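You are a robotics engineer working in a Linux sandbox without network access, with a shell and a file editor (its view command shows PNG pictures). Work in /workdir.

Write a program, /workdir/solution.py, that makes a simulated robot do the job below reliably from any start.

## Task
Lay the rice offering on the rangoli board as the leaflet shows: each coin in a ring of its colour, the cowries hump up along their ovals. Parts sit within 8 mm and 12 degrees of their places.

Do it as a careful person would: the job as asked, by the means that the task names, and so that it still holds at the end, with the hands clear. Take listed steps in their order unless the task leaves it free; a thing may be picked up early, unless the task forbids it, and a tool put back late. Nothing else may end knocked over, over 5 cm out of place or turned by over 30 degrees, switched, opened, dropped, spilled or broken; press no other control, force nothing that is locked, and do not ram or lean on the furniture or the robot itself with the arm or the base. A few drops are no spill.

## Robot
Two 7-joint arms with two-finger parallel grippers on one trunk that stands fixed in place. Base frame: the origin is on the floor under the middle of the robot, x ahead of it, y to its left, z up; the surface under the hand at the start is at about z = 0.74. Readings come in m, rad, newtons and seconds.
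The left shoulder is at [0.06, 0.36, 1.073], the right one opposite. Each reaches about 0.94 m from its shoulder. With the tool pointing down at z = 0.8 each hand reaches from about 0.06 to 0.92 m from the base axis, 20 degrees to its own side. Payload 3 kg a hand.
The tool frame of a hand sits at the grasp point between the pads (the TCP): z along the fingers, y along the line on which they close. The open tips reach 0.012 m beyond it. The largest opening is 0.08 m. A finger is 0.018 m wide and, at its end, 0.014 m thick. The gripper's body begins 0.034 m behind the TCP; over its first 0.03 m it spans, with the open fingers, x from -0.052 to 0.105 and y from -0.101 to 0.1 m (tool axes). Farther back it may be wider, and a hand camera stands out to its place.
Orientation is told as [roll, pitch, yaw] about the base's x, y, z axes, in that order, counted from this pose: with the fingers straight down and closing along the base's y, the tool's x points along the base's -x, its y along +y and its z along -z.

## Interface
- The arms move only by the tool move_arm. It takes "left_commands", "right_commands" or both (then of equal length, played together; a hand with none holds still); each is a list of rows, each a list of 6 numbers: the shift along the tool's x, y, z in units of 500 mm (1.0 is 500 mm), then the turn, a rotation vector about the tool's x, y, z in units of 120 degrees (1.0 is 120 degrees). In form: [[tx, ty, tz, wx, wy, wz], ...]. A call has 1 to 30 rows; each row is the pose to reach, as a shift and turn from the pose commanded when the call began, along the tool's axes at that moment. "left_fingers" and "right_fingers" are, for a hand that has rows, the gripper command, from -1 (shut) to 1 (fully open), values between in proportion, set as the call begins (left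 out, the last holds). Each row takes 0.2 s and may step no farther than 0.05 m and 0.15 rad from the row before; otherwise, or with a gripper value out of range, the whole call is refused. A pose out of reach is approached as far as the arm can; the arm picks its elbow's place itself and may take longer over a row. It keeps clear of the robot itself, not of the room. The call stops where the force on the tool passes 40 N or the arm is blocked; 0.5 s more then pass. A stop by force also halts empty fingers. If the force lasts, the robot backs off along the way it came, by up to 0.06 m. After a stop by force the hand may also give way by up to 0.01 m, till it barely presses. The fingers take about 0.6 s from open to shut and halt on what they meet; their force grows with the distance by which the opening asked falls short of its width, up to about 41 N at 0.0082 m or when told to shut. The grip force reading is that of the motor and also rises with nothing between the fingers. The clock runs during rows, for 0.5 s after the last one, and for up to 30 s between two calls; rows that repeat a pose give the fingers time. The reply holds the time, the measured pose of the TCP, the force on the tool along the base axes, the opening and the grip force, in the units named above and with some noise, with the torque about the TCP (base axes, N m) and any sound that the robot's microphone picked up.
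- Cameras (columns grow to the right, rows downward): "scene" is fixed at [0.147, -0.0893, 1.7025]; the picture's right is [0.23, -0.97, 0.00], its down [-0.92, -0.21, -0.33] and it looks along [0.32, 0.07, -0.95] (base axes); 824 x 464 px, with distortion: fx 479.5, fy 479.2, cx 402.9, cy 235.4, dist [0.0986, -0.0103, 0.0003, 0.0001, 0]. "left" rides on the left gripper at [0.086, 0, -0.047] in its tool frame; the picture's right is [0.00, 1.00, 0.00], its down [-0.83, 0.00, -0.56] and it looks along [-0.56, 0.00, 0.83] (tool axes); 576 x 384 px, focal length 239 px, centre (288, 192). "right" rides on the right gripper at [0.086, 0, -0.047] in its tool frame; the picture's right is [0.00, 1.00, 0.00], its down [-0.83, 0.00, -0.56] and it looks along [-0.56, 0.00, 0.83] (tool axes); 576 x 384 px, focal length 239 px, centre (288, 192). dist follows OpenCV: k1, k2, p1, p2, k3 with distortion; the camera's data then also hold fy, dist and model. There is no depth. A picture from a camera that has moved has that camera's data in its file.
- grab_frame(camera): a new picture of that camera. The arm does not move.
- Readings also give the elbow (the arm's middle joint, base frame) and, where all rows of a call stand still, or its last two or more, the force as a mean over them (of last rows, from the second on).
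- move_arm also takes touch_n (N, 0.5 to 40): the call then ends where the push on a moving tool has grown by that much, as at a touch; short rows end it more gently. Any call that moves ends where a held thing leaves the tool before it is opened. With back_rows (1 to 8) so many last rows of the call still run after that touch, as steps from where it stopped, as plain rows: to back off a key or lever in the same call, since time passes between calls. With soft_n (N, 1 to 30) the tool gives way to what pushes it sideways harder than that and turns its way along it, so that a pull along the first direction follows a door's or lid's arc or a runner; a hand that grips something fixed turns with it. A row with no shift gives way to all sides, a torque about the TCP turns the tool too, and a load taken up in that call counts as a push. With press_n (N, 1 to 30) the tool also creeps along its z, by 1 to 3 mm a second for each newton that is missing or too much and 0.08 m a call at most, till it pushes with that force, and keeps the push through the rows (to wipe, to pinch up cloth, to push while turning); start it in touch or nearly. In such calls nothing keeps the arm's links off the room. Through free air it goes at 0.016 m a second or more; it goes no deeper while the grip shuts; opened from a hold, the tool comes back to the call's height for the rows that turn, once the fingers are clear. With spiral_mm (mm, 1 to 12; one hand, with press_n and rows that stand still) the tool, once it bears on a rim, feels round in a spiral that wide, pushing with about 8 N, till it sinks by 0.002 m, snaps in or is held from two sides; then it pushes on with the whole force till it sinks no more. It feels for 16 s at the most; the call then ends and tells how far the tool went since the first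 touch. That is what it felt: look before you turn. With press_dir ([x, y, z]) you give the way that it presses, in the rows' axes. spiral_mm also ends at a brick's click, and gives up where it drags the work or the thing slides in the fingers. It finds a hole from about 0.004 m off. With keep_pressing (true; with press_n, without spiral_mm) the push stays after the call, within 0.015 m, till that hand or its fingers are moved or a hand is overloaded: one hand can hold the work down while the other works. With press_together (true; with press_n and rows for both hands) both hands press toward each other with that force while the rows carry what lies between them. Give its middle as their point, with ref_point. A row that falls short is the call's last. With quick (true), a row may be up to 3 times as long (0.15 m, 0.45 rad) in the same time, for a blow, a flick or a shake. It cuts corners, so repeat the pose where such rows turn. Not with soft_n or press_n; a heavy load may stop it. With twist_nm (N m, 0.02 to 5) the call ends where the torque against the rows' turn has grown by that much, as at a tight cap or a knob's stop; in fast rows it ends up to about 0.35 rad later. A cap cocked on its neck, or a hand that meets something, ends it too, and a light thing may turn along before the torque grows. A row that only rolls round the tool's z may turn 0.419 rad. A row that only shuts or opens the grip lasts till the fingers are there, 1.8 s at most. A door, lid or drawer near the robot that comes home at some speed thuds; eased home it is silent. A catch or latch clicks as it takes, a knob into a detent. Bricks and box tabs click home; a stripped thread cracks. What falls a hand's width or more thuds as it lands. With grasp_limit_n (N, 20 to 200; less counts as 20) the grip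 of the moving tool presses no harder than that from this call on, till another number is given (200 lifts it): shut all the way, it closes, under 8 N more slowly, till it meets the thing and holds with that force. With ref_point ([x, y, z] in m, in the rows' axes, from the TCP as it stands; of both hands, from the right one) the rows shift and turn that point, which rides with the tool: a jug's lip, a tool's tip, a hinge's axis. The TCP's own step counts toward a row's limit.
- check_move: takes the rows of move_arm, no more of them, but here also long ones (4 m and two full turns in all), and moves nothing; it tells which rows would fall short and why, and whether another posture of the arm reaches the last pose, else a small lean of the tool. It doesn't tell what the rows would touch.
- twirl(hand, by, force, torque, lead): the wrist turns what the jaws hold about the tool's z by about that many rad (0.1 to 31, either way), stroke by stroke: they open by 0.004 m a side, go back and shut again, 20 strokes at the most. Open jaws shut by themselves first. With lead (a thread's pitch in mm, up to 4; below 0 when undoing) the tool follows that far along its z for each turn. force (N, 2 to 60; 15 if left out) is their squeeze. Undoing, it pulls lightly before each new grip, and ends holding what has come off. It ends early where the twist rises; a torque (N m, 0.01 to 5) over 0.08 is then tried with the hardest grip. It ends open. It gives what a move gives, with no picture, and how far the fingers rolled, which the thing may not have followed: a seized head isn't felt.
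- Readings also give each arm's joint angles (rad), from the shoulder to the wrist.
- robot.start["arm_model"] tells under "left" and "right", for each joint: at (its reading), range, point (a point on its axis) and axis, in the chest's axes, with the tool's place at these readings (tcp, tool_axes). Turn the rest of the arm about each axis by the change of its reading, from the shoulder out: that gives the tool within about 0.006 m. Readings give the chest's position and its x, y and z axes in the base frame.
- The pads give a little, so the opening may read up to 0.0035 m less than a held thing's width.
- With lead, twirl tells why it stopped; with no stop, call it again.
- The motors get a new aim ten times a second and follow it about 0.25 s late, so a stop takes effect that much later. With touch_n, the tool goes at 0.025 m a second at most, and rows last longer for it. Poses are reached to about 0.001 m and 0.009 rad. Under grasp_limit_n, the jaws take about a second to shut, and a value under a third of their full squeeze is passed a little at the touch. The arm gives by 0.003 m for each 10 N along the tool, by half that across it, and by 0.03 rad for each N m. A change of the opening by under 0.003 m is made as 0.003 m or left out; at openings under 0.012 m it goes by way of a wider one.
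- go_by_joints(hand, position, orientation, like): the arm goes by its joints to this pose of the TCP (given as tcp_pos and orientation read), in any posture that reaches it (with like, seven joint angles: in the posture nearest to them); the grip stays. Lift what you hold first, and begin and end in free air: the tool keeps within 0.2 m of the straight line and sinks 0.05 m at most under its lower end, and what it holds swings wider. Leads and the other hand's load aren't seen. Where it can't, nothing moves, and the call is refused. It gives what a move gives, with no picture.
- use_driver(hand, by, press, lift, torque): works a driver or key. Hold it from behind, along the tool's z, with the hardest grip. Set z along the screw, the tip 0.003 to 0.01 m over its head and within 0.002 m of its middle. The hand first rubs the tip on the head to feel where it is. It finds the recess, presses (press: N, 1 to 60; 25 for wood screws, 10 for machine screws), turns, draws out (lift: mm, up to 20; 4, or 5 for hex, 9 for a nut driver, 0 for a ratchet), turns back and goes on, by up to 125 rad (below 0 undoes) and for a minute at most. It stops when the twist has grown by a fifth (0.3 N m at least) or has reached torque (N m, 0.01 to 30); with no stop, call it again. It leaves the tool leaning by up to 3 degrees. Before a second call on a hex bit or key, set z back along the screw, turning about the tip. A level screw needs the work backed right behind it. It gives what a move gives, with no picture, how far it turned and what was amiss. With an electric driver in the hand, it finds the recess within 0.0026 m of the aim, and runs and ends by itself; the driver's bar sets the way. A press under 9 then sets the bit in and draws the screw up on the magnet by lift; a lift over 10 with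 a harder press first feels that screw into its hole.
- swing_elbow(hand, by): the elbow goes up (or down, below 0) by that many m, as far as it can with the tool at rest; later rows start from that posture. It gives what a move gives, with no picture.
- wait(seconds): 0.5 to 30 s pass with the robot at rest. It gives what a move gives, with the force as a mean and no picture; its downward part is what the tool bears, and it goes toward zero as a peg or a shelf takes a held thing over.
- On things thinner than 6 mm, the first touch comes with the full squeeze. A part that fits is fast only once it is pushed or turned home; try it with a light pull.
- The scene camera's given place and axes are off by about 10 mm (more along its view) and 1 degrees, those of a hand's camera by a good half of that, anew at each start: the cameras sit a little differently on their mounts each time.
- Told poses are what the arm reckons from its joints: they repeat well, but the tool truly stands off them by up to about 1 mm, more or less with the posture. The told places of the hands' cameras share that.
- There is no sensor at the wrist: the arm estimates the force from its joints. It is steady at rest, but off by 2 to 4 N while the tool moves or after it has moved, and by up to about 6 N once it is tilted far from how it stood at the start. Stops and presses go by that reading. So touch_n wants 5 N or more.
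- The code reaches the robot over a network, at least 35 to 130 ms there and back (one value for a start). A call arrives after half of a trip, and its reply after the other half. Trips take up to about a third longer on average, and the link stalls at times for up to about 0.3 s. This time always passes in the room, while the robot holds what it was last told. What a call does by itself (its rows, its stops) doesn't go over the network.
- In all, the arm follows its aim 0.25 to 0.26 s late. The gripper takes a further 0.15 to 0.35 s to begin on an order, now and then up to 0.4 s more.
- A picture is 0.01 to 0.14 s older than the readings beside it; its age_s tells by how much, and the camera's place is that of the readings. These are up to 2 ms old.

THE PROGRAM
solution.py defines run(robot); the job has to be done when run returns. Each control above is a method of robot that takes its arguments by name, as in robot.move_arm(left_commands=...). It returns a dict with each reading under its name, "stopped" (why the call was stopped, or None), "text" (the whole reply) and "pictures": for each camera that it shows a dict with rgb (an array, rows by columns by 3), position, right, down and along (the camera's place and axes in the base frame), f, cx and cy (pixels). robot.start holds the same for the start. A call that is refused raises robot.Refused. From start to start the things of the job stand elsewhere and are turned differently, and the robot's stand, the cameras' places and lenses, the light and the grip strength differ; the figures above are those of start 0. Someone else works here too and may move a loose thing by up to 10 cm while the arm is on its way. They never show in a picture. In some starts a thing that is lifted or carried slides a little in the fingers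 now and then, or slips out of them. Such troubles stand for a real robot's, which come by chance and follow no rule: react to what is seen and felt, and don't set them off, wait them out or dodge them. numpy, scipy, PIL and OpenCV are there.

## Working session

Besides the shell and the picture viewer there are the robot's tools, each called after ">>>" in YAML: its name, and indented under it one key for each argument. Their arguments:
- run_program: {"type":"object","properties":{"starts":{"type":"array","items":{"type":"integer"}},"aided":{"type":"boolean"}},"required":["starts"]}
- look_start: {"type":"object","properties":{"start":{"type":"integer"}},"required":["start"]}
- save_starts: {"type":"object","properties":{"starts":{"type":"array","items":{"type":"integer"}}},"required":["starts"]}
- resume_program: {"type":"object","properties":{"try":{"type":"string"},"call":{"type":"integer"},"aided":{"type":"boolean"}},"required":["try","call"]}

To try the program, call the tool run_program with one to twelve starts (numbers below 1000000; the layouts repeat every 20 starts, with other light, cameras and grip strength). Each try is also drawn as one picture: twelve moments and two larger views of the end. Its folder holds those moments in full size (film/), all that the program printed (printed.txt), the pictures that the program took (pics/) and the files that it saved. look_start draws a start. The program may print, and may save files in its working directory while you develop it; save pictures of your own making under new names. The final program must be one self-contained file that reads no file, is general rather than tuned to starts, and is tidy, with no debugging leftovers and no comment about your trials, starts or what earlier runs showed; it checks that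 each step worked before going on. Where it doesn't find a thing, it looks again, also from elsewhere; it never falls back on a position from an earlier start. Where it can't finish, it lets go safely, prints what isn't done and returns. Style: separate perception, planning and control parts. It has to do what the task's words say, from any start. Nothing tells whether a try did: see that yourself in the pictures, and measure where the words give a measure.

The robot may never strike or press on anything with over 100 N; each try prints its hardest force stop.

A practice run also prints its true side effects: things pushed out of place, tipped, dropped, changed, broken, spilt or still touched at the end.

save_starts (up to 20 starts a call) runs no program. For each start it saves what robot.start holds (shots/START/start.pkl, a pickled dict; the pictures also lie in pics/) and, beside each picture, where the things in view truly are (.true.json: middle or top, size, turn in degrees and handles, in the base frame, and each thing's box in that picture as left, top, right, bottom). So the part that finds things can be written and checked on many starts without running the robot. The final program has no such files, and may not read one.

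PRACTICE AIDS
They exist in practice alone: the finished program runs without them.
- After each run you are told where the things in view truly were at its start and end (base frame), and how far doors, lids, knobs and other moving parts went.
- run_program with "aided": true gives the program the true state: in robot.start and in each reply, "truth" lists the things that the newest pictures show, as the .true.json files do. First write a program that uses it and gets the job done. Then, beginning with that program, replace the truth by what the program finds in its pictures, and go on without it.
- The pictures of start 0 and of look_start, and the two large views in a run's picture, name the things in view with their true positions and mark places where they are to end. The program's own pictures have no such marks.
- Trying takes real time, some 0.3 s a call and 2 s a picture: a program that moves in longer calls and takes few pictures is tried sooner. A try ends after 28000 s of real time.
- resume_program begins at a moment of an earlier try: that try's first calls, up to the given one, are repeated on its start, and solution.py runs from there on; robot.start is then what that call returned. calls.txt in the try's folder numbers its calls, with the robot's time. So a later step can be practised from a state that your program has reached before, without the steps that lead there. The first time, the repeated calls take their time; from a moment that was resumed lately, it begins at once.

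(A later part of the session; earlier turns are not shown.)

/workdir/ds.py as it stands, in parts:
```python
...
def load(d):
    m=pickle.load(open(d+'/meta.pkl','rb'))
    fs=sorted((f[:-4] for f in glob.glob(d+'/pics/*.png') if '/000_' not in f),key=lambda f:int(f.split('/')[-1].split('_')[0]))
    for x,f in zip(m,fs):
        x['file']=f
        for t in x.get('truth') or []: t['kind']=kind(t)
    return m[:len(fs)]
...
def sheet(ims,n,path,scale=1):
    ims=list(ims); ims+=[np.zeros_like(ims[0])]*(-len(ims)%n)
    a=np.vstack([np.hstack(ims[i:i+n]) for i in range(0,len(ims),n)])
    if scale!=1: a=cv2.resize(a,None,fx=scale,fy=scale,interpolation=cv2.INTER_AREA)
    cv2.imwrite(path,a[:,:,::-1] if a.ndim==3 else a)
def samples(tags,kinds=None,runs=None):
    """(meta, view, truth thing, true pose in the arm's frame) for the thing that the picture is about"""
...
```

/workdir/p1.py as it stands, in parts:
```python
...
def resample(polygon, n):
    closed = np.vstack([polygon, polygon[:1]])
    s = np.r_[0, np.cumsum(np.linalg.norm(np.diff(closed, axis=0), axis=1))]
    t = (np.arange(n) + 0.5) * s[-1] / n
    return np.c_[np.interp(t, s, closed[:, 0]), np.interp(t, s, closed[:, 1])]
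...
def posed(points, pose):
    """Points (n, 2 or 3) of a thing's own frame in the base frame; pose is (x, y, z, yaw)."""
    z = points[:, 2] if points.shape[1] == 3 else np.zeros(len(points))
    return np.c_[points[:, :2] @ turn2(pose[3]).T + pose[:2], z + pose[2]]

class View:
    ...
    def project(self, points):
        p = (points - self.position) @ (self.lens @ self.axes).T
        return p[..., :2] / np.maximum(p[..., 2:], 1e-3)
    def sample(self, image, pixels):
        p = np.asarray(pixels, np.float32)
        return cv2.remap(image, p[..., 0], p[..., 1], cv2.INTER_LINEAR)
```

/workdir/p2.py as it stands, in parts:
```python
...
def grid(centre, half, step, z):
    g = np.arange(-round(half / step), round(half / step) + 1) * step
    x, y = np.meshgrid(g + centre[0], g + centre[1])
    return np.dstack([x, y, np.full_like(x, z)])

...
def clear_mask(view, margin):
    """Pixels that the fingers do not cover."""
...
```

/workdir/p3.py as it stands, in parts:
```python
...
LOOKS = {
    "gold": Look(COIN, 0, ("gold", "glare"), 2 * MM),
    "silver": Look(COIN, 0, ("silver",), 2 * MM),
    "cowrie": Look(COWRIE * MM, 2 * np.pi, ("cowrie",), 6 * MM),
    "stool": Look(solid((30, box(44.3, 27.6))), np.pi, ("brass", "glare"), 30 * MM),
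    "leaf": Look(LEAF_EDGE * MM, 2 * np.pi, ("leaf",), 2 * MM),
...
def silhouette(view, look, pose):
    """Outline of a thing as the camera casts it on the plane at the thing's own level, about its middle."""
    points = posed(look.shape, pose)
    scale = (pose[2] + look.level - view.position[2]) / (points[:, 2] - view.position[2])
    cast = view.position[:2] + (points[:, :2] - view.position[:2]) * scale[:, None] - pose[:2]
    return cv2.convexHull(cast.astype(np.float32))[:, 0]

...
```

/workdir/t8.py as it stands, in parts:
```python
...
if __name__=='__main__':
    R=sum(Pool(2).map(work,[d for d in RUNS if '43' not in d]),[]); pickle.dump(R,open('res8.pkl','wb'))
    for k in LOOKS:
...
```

```bash
cd /workdir && cat > t9.py <<'E'
from p3 import *; from ds import *
R=pickle.load(open('res8.pkl','rb')); cal=pickle.load(open('cal.pkl','rb'))
def show(r,n=130):
    k,f,q=r[0],r[4],r[5]; d=f.split('/pics')[0]; h=f.split('_')[-1]; half=0.035 if k not in('stool','leaf') else 0.075
    v=View(pic(f),0.07,cal[d,h][0]); G=grid(q[:2],half,2*half/n,q[2]+LOOKS[k].level)[:n,:n]
    im=np.clip(v.sample(v.rgb,v.project(G))*1.1,0,255).astype(np.uint8)
    s=(silhouette(v,LOOKS[k],q)+half)/(2*half/n)
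    for p in resample(s,16): cv2.circle(im,tuple(map(int,p)),1,(0,255,255))
    cv2.putText(im,k[:4]+' '+r[1][:9],(1,10),0,0.38,(255,255,255)); cv2.putText(im,'%.2f %.2f %s'%(r[2],r[3],d[-2:]),(1,n-3),0,0.38,(255,255,255)); return im
ims=[]
for k in('gold','silver','cowrie','blossom'):
    L=[r for r in R if r[0]==k and r[1] in('ok','miss')]; ims+=[show(r) for r in sorted(L,key=lambda r:r[2]+r[3])[:6]]
    L=[r for r in R if r[0]==k and r[1][:2]=='fp' and r[1] not in('fp-silver',)]; ims+=[show(r) for r in sorted(L,key=lambda r:-r[2]-r[3]*.5)[:3]]
    L=[r for r in R if r[0]==k and r[1]=='fp-none']; ims+=[show(r) for r in sorted(L,key=lambda r:-r[2]-r[3]*.5)[:3]]
ims+=[show(r) for r in R if 'tilted' in r[1] and r[0] in('cowrie','blossom','cup')][::2][:12]
sheet(ims,12,'v/a.png')
E
python3 t9.py
```

```text
(no output)
```

View /workdir/v/a.png

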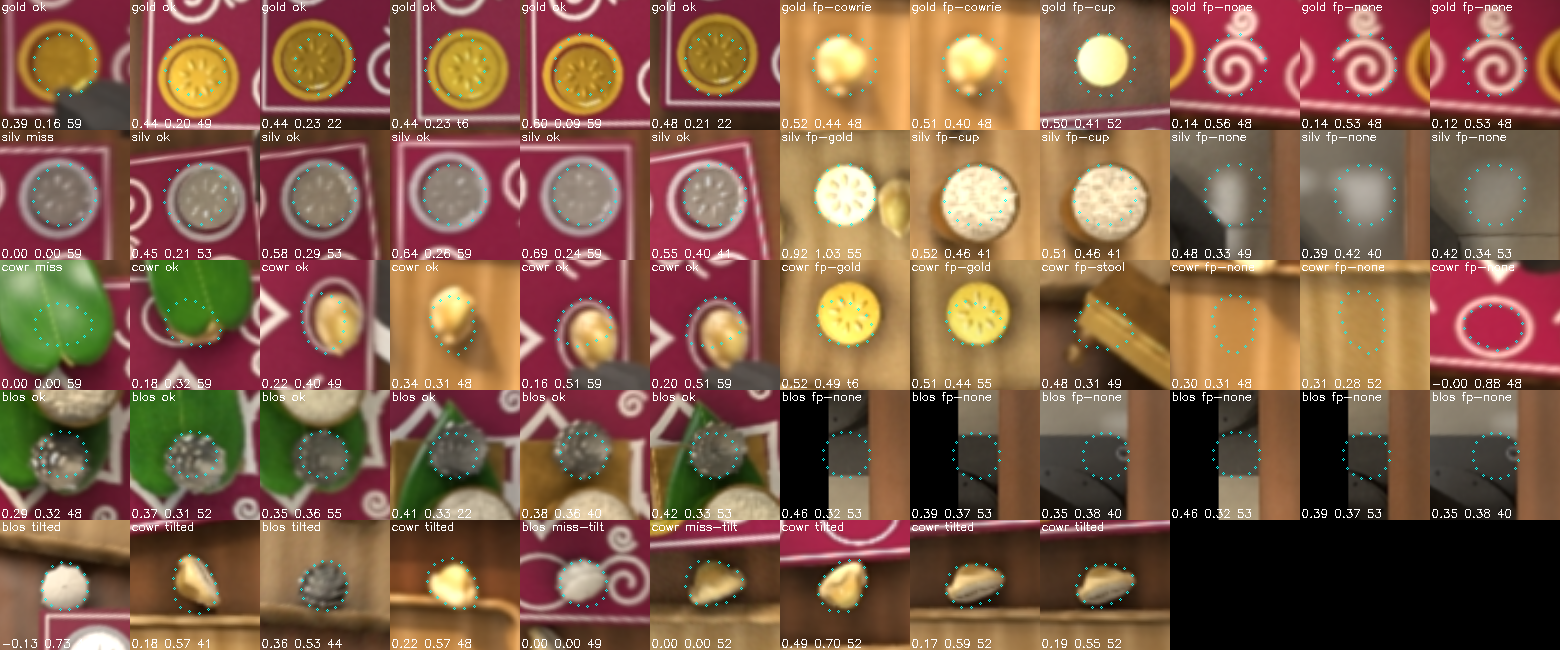

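```bash
cd /workdir
cat > t3.py <<'E'
from p3 import *; from ds import *
def crop(v,pose,z,half,n):
    g=(np.arange(n)-(n-1)/2)*2*half/n
    P=posed(np.stack(np.meshgrid(g,-g),-1).reshape(-1,2),pose+[0,0,z,0]).reshape(n,n,3)
    return v.sample(v.rgb,v.project(P)),v.sample(clear_mask(v,.004),v.project(P))[...,None]
ims=[]
for k,tray,z in(('cowrie','tray1',.014),('blossom','tray2',.017)):
    A=0;W=0
    for x,v,t,p in samples(['lookA'],[k],[r for r in RUNS if r[-2:] in('22','t6','53','59','52','49')]):
        T=[t for t in x['truth'] if t['kind']==tray]
        if not T: continue
        c,w=crop(v,np.r_[T[0]['centre'][:2]+x['off'],.74,rad(T[0]['yaw'])],z,.135,540)
        px=np.linalg.norm(0)
        A=A+c*w; W=W+w
    ims.append(np.clip(A/(W+1e-6)*1.3,0,255).astype(np.uint8))
x,v,t,p=list(samples(['lookA'],['blossom'],RUNS[:1]))[1]
im=v.picture['rgb'].copy(); m=clear_mask(v,0.002); im[cv2.morphologyEx(m,cv2.MORPH_GRADIENT,np.ones((2,2)))>0]=(0,255,0)
ims.append(cv2.copyMakeBorder(im,0,156,0,0,0))
cv2.imwrite('v/a.png',np.hstack(ims)[:,:,::-1])
E
python3 t3.py
```

```text
(no output)
```

View /workdir/v/a.png

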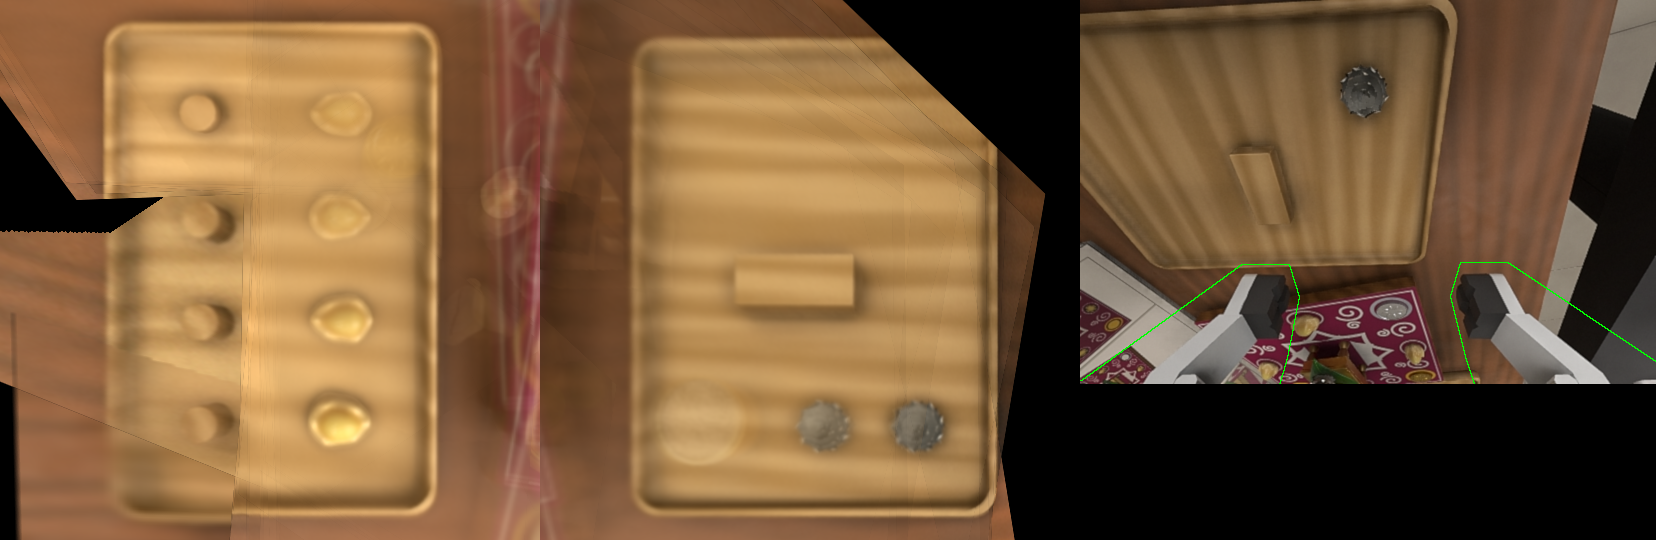

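```bash
cd /workdir && ls && cat lib1.py && cat p1.py
```

```text
__pycache__
bl.py
cal.pkl
collect_tail.py
ds.py
geo.py
gp.py
lib0.py
lib1.py
o1.txt
o2.txt
p1.py
p2.py
p3.py
pics
res.pkl
res8.pkl
runs
shots
solution.py
start0
t.py
t1.py
t2.py
t3.py
t4.py
t5.py
t6.py
t7.py
t8.py
t9.py
v
white.pkl
import numpy as np, json, pickle
from scipy.spatial.transform import Rotation as Rot
R0=np.diag([-1.,1.,-1.])
D=np.radians
def rpy(r,p,y): return Rot.from_euler('xyz',[r,p,y]).as_matrix()@R0
class Bot:
    def __init__(s,robot):
        s.r=robot; s.last=robot.start; s.aim={h:s.pose(h) for h in('left','right')}; s.truth=robot.start.get('truth'); s.v=True
    def pose(s,h):
        return np.array(s.last[h+'_tcp_pos']), rpy(*s.last[h+'_orientation'])
    def go(s,h,p=None,R=None,gap=None,step=0.04,hold=0,**kw):
        p0,Ra=s.aim[h]
        R=Ra if R is None else R
        p=p0 if p is None else np.array(p)
        d=Ra.T@(np.array(p)-p0); w=Rot.from_matrix(Ra.T@R).as_rotvec()
        n=int(max(1,np.ceil(np.linalg.norm(d)/step*1.3),np.ceil(np.linalg.norm(w)/0.14*1.3)))
        n=min(n,30-hold)
        t=np.arange(1,n+1)/n; k=t-0.25*np.sin(2*np.pi*t)/(2*np.pi)
        rows=[list(map(float,np.r_[d*a/0.5,w*a/np.radians(120)])) for a in k]
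        rows+= [rows[-1]]*hold
        a={h+'_commands':rows}
        if gap is not None: a[h+'_fingers']=float(np.clip(gap/0.04-1,-1,1))
        s.last=s.r.move_arm(**a,**kw)
        q,Q=s.pose(h)
        s.aim[h]=(p,R) if s.last['stopped'] is None and np.linalg.norm(q-p)<0.004 else (q,Q)
        if s.v: print(h[0],np.round(p,3),'err',np.round((q-p)*1000,1),np.round(np.degrees(Rot.from_matrix(Q@R.T).magnitude()),1),'F',s.last[h+'_contact_force'],'gap',s.last[h+'_finger_gap'],s.last[h+'_grip_force'],s.last['stopped'] or '',s.last['clock'])
        return s.last
    def snap(s,c):
        r=s.r.grab_frame(camera=c); s.truth=r.get('truth'); return r
    def things(s,name):
        t=s.truth['things'] if isinstance(s.truth,dict) else s.truth
        return [x for x in t if name in x['name']]
import cv2
import numpy as np
from scipy.optimize import least_squares
from scipy.spatial.transform import Rotation

MM = 1e-3
def rad(d): return np.radians(d)
def turn2(angle):
    c, s = np.cos(angle), np.sin(angle)
    return np.array([[c, -s], [s, c]])
def wrap(angle, period=2 * np.pi):
    return (angle + period / 2) % period - period / 2
def oval(a, b, n):
    t = np.arange(n) * 2 * np.pi / n
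    return np.c_[a * np.cos(t), b * np.sin(t)]
def normals(loop):
    d = np.roll(loop, -1, 0) - np.roll(loop, 1, 0)
    return np.c_[d[:, 1], -d[:, 0]] / np.linalg.norm(d, axis=1, keepdims=True)
def resample(polygon, n):
    closed = np.vstack([polygon, polygon[:1]])
    s = np.r_[0, np.cumsum(np.linalg.norm(np.diff(closed, axis=0), axis=1))]
    t = (np.arange(n) + 0.5) * s[-1] / n
    return np.c_[np.interp(t, s, closed[:, 0]), np.interp(t, s, closed[:, 1])]
def box(a, b): return np.array([[a, b], [-a, b], [-a, -b], [a, -b]])
def posed(points, pose):
    """Points (n, 2 or 3) of a thing's own frame in the base frame; pose is (x, y, z, yaw)."""
    z = points[:, 2] if points.shape[1] == 3 else np.zeros(len(points))
    return np.c_[points[:, :2] @ turn2(pose[3]).T + pose[:2], z + pose[2]]

class View:
    def __init__(self, picture, gap=0.08, mount=np.zeros(6), white=np.zeros(3)):
        self.picture, self.gap = picture, gap
        self.told_axes = np.array([picture[k] for k in ("right", "down", "along")], float)
        self.lens = np.array([[picture["f"], 0, picture["cx"]], [0, picture["f"], picture["cy"]], [0, 0, 1.0]])
        rgb = cv2.GaussianBlur(np.asarray(picture["rgb"], np.float32), (0, 0), 0.7)
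        self.rgb = rgb
        self.set_mount(mount)
    def set_mount(self, mount):
        self.position = np.array(self.picture["position"]) + mount[:3] @ self.told_axes
        self.axes = Rotation.from_rotvec(mount[3:]).as_matrix() @ self.told_axes
    def project(self, points):
        p = (points - self.position) @ (self.lens @ self.axes).T
        return p[..., :2] / np.maximum(p[..., 2:], 1e-3)
    def sample(self, image, pixels):
        p = np.asarray(pixels, np.float32)
        return cv2.remap(image, p[..., 0], p[..., 1], cv2.INTER_LINEAR)
```

```bash
cd /workdir && cat p2.py && cat p3.py
```

```text
from p1 import *
BOARD_HALF, BOARD_THICK = 125 * MM, 20 * MM
RING_AT, OVAL_AT = 93.6 * MM, 99.6 * MM
PAR=dict(border=120.2*MM,ring=19.4*MM,a=20*MM,b=15.7*MM)
def board_lines():
    """The painted lines that serve as landmarks, as closed loops in the board's frame."""
    loops = [resample(box(PAR['border'], PAR['border']), 96)]
    for quarter in range(4):
        r = turn2(quarter * np.pi / 2).T
        loops.append((oval(PAR['ring'], PAR['ring'], 20) + RING_AT) @ r)
        loops.append((oval(PAR['a'], PAR['b'], 20) + [0, OVAL_AT]) @ r)
    return loops

def grid(centre, half, step, z):
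    g = np.arange(-round(half / step), round(half / step) + 1) * step
    x, y = np.meshgrid(g + centre[0], g + centre[1])
    return np.dstack([x, y, np.full_like(x, z)])

CAM_IN_TOOL = np.array([0.086, 0, -0.047])
CAM_AXES = np.array([[0, 1, 0], [-0.8275, 0, -0.5614], [-0.5614, 0, 0.8275]])
def clear_mask(view, margin):
    """Pixels that the fingers do not cover."""
    mask = np.ones(view.rgb.shape[:2], np.float32)
    tool = view.told_axes.T @ CAM_AXES
    origin = np.array(view.picture["position"]) - tool @ CAM_IN_TOOL
    for side in (-1, 1):
        corners = [[x * (half + margin), side * (view.gap / 2 + y), z]
                   for half, z, ys in ((9 * MM, 12 * MM + margin, (-margin, 14 * MM + margin)),
                                       (13 * MM, -8 * MM, (-margin, 24 * MM + margin)),
                                       (15 * MM, -36 * MM, (0, 42 * MM + margin)))
                   for x in (-1, 1) for y in ys]
        pixels = view.project(origin + np.array(corners) @ tool.T)
        cv2.fillConvexPoly(mask, cv2.convexHull(pixels.astype(np.int32)), 0)
    return mask

def spot_board(view, centre, half, heights, yaws):
    """Rough board pose from one view, by matching its magenta field and lines."""
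    step, middle = 2.5 * MM, 76
    log = np.log(view.rgb + 6)
    magenta = np.clip(np.minimum(log[..., 2] - log[..., 1] + 0.05, log[..., 0] - log[..., 1] - 0.5) * 5, -1, 1)
    magenta *= clear_mask(view, 6 * MM)
    grounds = [grid(centre, half + middle * step, step, z) for z in heights]
    seen = [view.sample(magenta, view.project(ground)) for ground in grounds]
    best = (-np.inf, None)
    for yaw in yaws:
        template = np.zeros((2 * middle + 1,) * 2, np.float32)
        def cells(loop): return np.round((loop @ turn2(yaw).T / step + middle) * 16).astype(np.int32)
        cv2.fillConvexPoly(template, cells(box(0.134, 0.134)), -1.0, shift=4)
        cv2.fillConvexPoly(template, cells(box(BOARD_HALF, BOARD_HALF)), 0.35, shift=4)
        cv2.polylines(template, [cells(loop) for loop in board_lines()], True, -1.0, shift=4)
        for ground, image in zip(grounds, seen):
            _, score, _, (col, row) = cv2.minMaxLoc(cv2.matchTemplate(image, template, cv2.TM_CCORR))
            score /= np.abs(template).sum()
            if score > best[0]:
                best = (score, np.r_[ground[row + middle, col + middle], yaw])
    return best

def trace_lines(view, pose, reach):
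    """Where the painted lines really lie in the picture: model points, their normals, pixels."""
    loops = board_lines()
    points, across = np.vstack(loops), np.vstack([normals(loop) for loop in loops])
    offsets = np.arange(-reach, reach + 1e-9, 0.25 * MM)
    probes = points[:, None] + across[:, None] * offsets[:, None]
    def pixels(p): return view.project(posed(p.reshape(-1, 2), pose)).reshape(*p.shape[:-1], 2)
    green = np.log(view.rgb[..., 1] + 20)
    side = across[:, None] * 3.2 * MM
    ridge = view.sample(green, pixels(probes)) - np.maximum(view.sample(green, pixels(probes + side)),
                                                            view.sample(green, pixels(probes - side)))
    peak = ridge.argmax(1)
    rows = np.arange(len(peak))
    visible = view.sample(clear_mask(view, 6 * MM), pixels(probes)).min(1) > 0.99
    good = visible & (ridge[rows, peak] > 0.12) & (peak > 0) & (peak < len(offsets) - 1)
    return points[good], across[good], pixels(probes[rows, peak][good])

def on_plane(view, pixels, z):
    rays = np.c_[pixels, np.ones(len(pixels))] @ np.linalg.inv(view.lens @ view.axes).T
    return view.position + rays * ((z - view.position[2]) / rays[:, 2])[:, None]

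def line_errors(view, pose, traced):
    points, across, pixels = traced
    local = (on_plane(view, pixels, pose[2])[:, :2] - pose[:2]) @ turn2(pose[3])
    return ((local - points) * across).sum(1) / MM

def fit_board(view, pose, free_z=False):
    for reach in (5 * MM, 3 * MM, 2 * MM):
        traced = trace_lines(view, pose, reach)
        start = pose
        def errors(d): return np.r_[line_errors(view, start + d, traced), d[2] / MM * (0.1 if free_z else 100)]
        pose = start + least_squares(errors, np.zeros(4), loss="cauchy", f_scale=0.7, x_scale=[1e-3, 1e-3, 1e-3, 1e-2]).x
    return pose, np.sum(np.abs(line_errors(view, pose, traced)) < 1)

def calibrate(views, poses, z_known):
    """Camera mount and board pose that together explain several views of the board."""
    traced = [trace_lines(v, p, 2.5 * MM) for v, p in zip(views, poses)]
    board = np.mean([np.r_[p[:3], poses[0][3] + wrap(p[3] - poses[0][3], np.pi / 2)] for p in poses], 0)
    board[2] = z_known
    mount = np.zeros(6)
    spread = np.r_[[5 * MM] * 3, [rad(0.6)] * 3]
    for _ in range(2):
        def errors(x):
            for v in views: v.set_mount(x[:6])
            pose = np.r_[x[6:8], z_known, x[8]]
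            return np.concatenate([line_errors(v, pose, t) for v, t in zip(views, traced)] + [x[:6] / spread])
        fit = least_squares(errors, np.r_[mount, board[[0, 1, 3]]], loss="soft_l1", f_scale=0.5, x_scale=np.r_[spread, 5e-3, 5e-3, 0.01])
        e = errors(fit.x)
        mount, board = fit.x[:6], np.r_[fit.x[6:8], z_known, fit.x[8]]
        traced = [trace_lines(v, board, 2 * MM) for v in views]
    return mount, board, e
from p2 import *
from dataclasses import dataclass

def solid(*sections):
    """Points of a body given as horizontal sections (height, outline), all in mm."""
    return np.vstack([np.c_[outline, np.full(len(outline), z)] for z, outline in sections]) * MM
def mirrored(half):
    half = np.array(half, float)
    return np.vstack([half, half[::-1] * ([1, -1, 1][:half.shape[1]])])
def rounded(a, b, r):
    return np.vstack([oval(r, r, 16) + c for c in box(a - r, b - r)])

COWRIE = mirrored([(16, 1, 4), (12.4, 6, 2.5), (8, 9.5, 5.5), (-5.6, 11.8, 4), (-10, 10.3, 5.5), (-13, 7, 2.5), (-15.8, 2.5, 5),
                   (15, 1.6, 1.4), (6, 9, 1), (-8, 10, 1), (-14.3, 3, 1), (-6.6, 9, 9.6), (-12, 0.4, 11), (-3, 3, 16.5),
                   (3, 3, 15), (14.6, 0, 8)])
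LEAF_EDGE = mirrored([(60, 0.6, -3), (47, 8.3, 1), (35, 15, 2), (20, 21.7, 2), (3.5, 26.5, 2), (-19.5, 29.3, 2), (-32.5, 30, 2),
                      (-42, 29, 2), (-50.7, 24, 2), (-56, 17.6, 2), (-57, 10.5, 2)])
COIN = solid((0.5, oval(16, 16, 32)), (3, oval(16, 16, 32)))
@dataclass
class Look:
    shape: np.ndarray
    period: float       # yaw after which it looks the same; 0 for round things
    colours: tuple
    level: float
LOOKS = {
    "gold": Look(COIN, 0, ("gold", "glare"), 2 * MM),
    "silver": Look(COIN, 0, ("silver",), 2 * MM),
    "cowrie": Look(COWRIE * MM, 2 * np.pi, ("cowrie",), 6 * MM),
    "stool": Look(solid((30, box(44.3, 27.6))), np.pi, ("brass", "glare"), 30 * MM),
    "leaf": Look(LEAF_EDGE * MM, 2 * np.pi, ("leaf",), 2 * MM),
    "cup": Look(solid((21.5, oval(18.6, 18.6, 32)), (26, oval(10, 10, 12))), 0, ("rice",), 21.5 * MM),
    "blossom": Look(solid((1.5, oval(9, 9, 16)), (6, oval(12.5, 12.5, 24)), (12, oval(10, 10, 16)), (15, oval(4, 4, 8))), 0, ("petal",), 8 * MM),
    "tray1": Look(solid((14, rounded(85, 125, 12))), np.pi, ("tray", "cowrie", "gold", "silver"), 14 * MM),
    "tray2": Look(solid((17, rounded(95, 125, 12))), np.pi, ("tray", "cowrie", "brass", "leaf"), 17 * MM),
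}
# colour as (log R/G, log G/B, log brightness) against the board's white paint: middle, spread
PALETTE = {
    "gold": ((0.20, 1.04, -0.7), (0.07, 0.16, 0.6)),
    "glare": ((0.05, 0.60, 0.15), (0.08, 0.25, 0.12)),
    "brass": ((0.23, 0.68, -0.9), (0.06, 0.08, 0.6)),
    "cowrie": ((0.14, 0.54, -0.4), (0.06, 0.08, 0.5)),
    "tray": ((0.215, 0.41, -0.6), (0.04, 0.06, 0.6)),
    "table": ((0.33, 0.25, -0.9), (0.08, 0.10, 0.6)),
    "magenta": ((0.90, -0.35, -1.1), (0.25, 0.20, 0.6)),
    "leaf": ((-0.55, 0.80, -1.2), (0.20, 0.30, 0.6)),
    "petal": ((0.01, 0.06, -1.1), (0.06, 0.08, 0.35)),
    "silver": ((0.00, 0.01, -0.25), (0.06, 0.07, 0.35)),
    "rice": ((0.03, 0.11, -0.2), (0.06, 0.07, 0.35)),
}
RIVALS = {"gold": ("brass", "cowrie", "tray", "table", "magenta", "leaf", "silver"),
          "silver": ("tray", "table", "magenta", "leaf", "petal", "cowrie"),
          "cowrie": ("tray", "table", "magenta", "leaf", "gold", "rice", "petal"),
          "stool": ("tray", "table", "magenta", "leaf", "rice", "petal"),
          "leaf": ("tray", "table", "magenta", "brass", "gold", "rice", "petal", "cowrie"),
          "cup": ("tray", "table", "magenta", "leaf", "petal", "brass", "cowrie"),
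          "blossom": ("tray", "table", "magenta", "leaf", "rice", "silver", "brass"),
          "tray1": ("table", "magenta"), "tray2": ("table", "magenta")}

def colour_image(view, white):
    log = np.log((view.rgb + 6) / (np.asarray(white, np.float32) + 6))
    return np.dstack([log[..., 0] - log[..., 1], log[..., 1] - log[..., 2], log.mean(2)]).astype(np.float32)

OPT=dict(signed=0.0,wfill=0.5,soft=0.05,sig=0.6)
def likeness(colour, kind, over_board):
    def distance(names):
        return np.min([np.linalg.norm((colour - np.float32(PALETTE[n][0])) / np.float32(PALETTE[n][1]), axis=-1) for n in names], 0)
    own, other = distance(LOOKS[kind].colours), distance(RIVALS[kind])
    if kind == "cowrie":
        own = np.where(over_board, np.minimum(own, distance(["tray"])), own)
        other = np.where(over_board, distance(set(RIVALS[kind]) - {"tray", "table"}), other)
    return np.clip(0.5 + 0.5 * (np.minimum(other, 4.0) - own) / 1.2, 0, 1).astype(np.float32)

def board_masks(view, pose):
    field, paint = np.zeros((2,) + view.rgb.shape[:2], np.float32)
    def fill(mask, loop): cv2.fillConvexPoly(mask, np.round(view.project(posed(loop, pose)) * 16).astype(np.int32), 1.0, shift=4)
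    def front(loop): return (posed(loop, pose) - view.position) @ view.axes[2]
    for i, loop in enumerate(board_lines()):
        side = normals(loop) * (3.0 if i % 2 else 1.8) * MM
        for j in range(len(loop)):
            quad = np.array([loop[j - 1] - side[j - 1], loop[j - 1] + side[j - 1], loop[j] + side[j], loop[j] - side[j]])
            if front(quad).min() > 0.01: fill(paint, quad)
    for x in np.arange(-4, 5, 2) * BOARD_HALF / 5:
        for y in np.arange(-4, 5, 2) * BOARD_HALF / 5:
            quad = box(BOARD_HALF / 5, BOARD_HALF / 5) + [x, y]
            if front(quad).min() > 0.01: fill(field, quad)
    return field, paint

def edge_field(colour, step):
    """Direction of the colour edges as a double-angle vector, of length about one on a clear edge."""
    smooth = cv2.GaussianBlur(colour * np.float32([2, 2, 1]), (0, 0), max(0.6, OPT['sig'] * MM / step))
    gx, gy = (cv2.Sobel(smooth, -1, *d, scale=MM / step / 8) for d in ((1, 0), (0, 1)))
    xx, yy, xy = (gx * gx).sum(2), (gy * gy).sum(2), (gx * gy).sum(2)
    energy = xx + yy
    norm = 0.5 * energy + cv2.GaussianBlur(energy, (0, 0), max(1.5, 2 * MM / step)) + (0.035 * min(1, MM / step)) ** 2
    return (xx - yy) / norm, 2 * xy / norm, gx[..., 2] / np.sqrt(norm), gy[..., 2] / np.sqrt(norm)

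def silhouette(view, look, pose):
    """Outline of a thing as the camera casts it on the plane at the thing's own level, about its middle."""
    points = posed(look.shape, pose)
    scale = (pose[2] + look.level - view.position[2]) / (points[:, 2] - view.position[2])
    cast = view.position[:2] + (points[:, :2] - view.position[:2]) * scale[:, None] - pose[:2]
    return cv2.convexHull(cast.astype(np.float32))[:, 0]

def score_maps(view, kind, centre, z, half, step, yaws):
    """Colour and outline agreement for every place within half of centre and every yaw."""
    look = LOOKS[kind]
    outlines = [silhouette(view, look, np.r_[centre, z, yaw]) for yaw in yaws]
    band = max(3, round(3 * MM / step))
    size = int(max(np.abs(o).max() for o in outlines) / step) + band + 2
    ground = grid(centre, (round(half / step) + size) * step, step, z + look.level)
    pixels = view.project(ground)
    colour = view.sample(view.colour, pixels)
    clear = (cv2.erode(view.sample(view.clear, pixels), np.ones((5, 5))) > 0.99).astype(np.float32)
    like = (likeness(colour, kind, view.sample(view.field, pixels) > 0.5) - 0.3) * clear + 0.3
    paint = view.sample(view.paint, pixels) * (kind in ("gold", "silver"))
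    like = np.dstack([np.minimum(like, 1 - 0.4 * paint), like * (1 - paint)])
    edges = np.dstack(edge_field(colour, step)) * (clear * (1 - paint))[..., None]
    signed = OPT['signed'] * (kind == "cowrie")
    fills, rims, seen = [], [], []
    for outline in outlines:
        inside = np.zeros((2 * size + 1,) * 2, np.uint8)
        cv2.fillConvexPoly(inside, np.round((outline / step + size) * 16).astype(np.int32), 255, cv2.LINE_AA, 4)
        inside = inside.astype(np.float32) / 255
        around = cv2.dilate(inside, cv2.getStructuringElement(cv2.MORPH_ELLIPSE, (2 * band + 1,) * 2)) - inside
        loop = resample(outline / step + size, 240)
        n = normals(loop)
        rim = np.zeros(inside.shape + (4,), np.float32)
        np.add.at(rim, tuple(np.round(loop[:, ::-1]).astype(int).T), np.c_[(n[:, 0] ** 2 - n[:, 1] ** 2) * (1 - signed), 2 * n[:, 0] * n[:, 1] * (1 - signed), -n * signed] / len(loop))
        fills.append(cv2.matchTemplate(like, np.dstack([inside / inside.sum(), -around / around.sum()]), cv2.TM_CCORR))
        rims.append(cv2.matchTemplate(edges, rim, cv2.TM_CCORR))
    return np.array(fills), np.array(rims), ground[size:-size, size:-size, :2]

def fit_part(view, kind, guess, half=10 * MM, spread=np.pi):
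    """Pose of a thing near a guess, at the guess's height, with its colour and outline scores."""
    look = LOOKS[kind]
    pose = np.array(guess, float)
    big = np.abs(look.shape[:, :2]).max() > 30 * MM
    for half, step, spread, turn in ((half, 1.5 * MM if big else 1 * MM, min(spread, look.period / 2), rad(4 if big else 9)),
                                     (2.5 * MM, 0.5 * MM, rad(4 if big else 9), rad(1 if big else 1.5))):
        yaws = pose[3] + turn * np.arange(-round(spread / turn), round(spread / turn) + 1) if look.period else [pose[3]]
        fill, rim, places = score_maps(view, kind, pose[:2], pose[2], half, step, yaws)
        total = OPT['wfill'] * fill + rim
        best = np.unravel_index(total.argmax(), total.shape)
        weight = np.maximum(total - total[best] + OPT['soft'], 0)
        pose = np.r_[places[best[1:]], pose[2], yaws[best[0]]]
    pose[:2] = np.tensordot(weight.sum(0), places) / weight.sum()
    pose[3] = weight.sum((1, 2)) @ yaws / weight.sum()
    return pose, fill[best], rim[best]

def candidates(view, kind, centre, half, z, count):
    look = LOOKS[kind]
    size = np.abs(look.shape[:, :2]).max()
    step = 2 * MM if size < 30 * MM else 3 * MM
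    turn = rad(30 if size < 30 * MM else 8 if size < 0.1 else 3)
    yaws = np.arange(0, look.period, turn) if look.period else [0.0]
    fill, rim, places = score_maps(view, kind, centre, z, half, step, yaws)
    total = fill + 0.5 * rim
    best, which = total.max(0), total.argmax(0)
    found = []
    for _ in range(count):
        i = np.unravel_index(best.argmax(), best.shape)
        if best[i] < 0.3: break
        found.append((np.r_[places[i], z, yaws[which[i]]], best[i]))
        best[np.linalg.norm(places - places[i], axis=2) < max(15 * MM, 0.7 * size)] = 0
    return found
```

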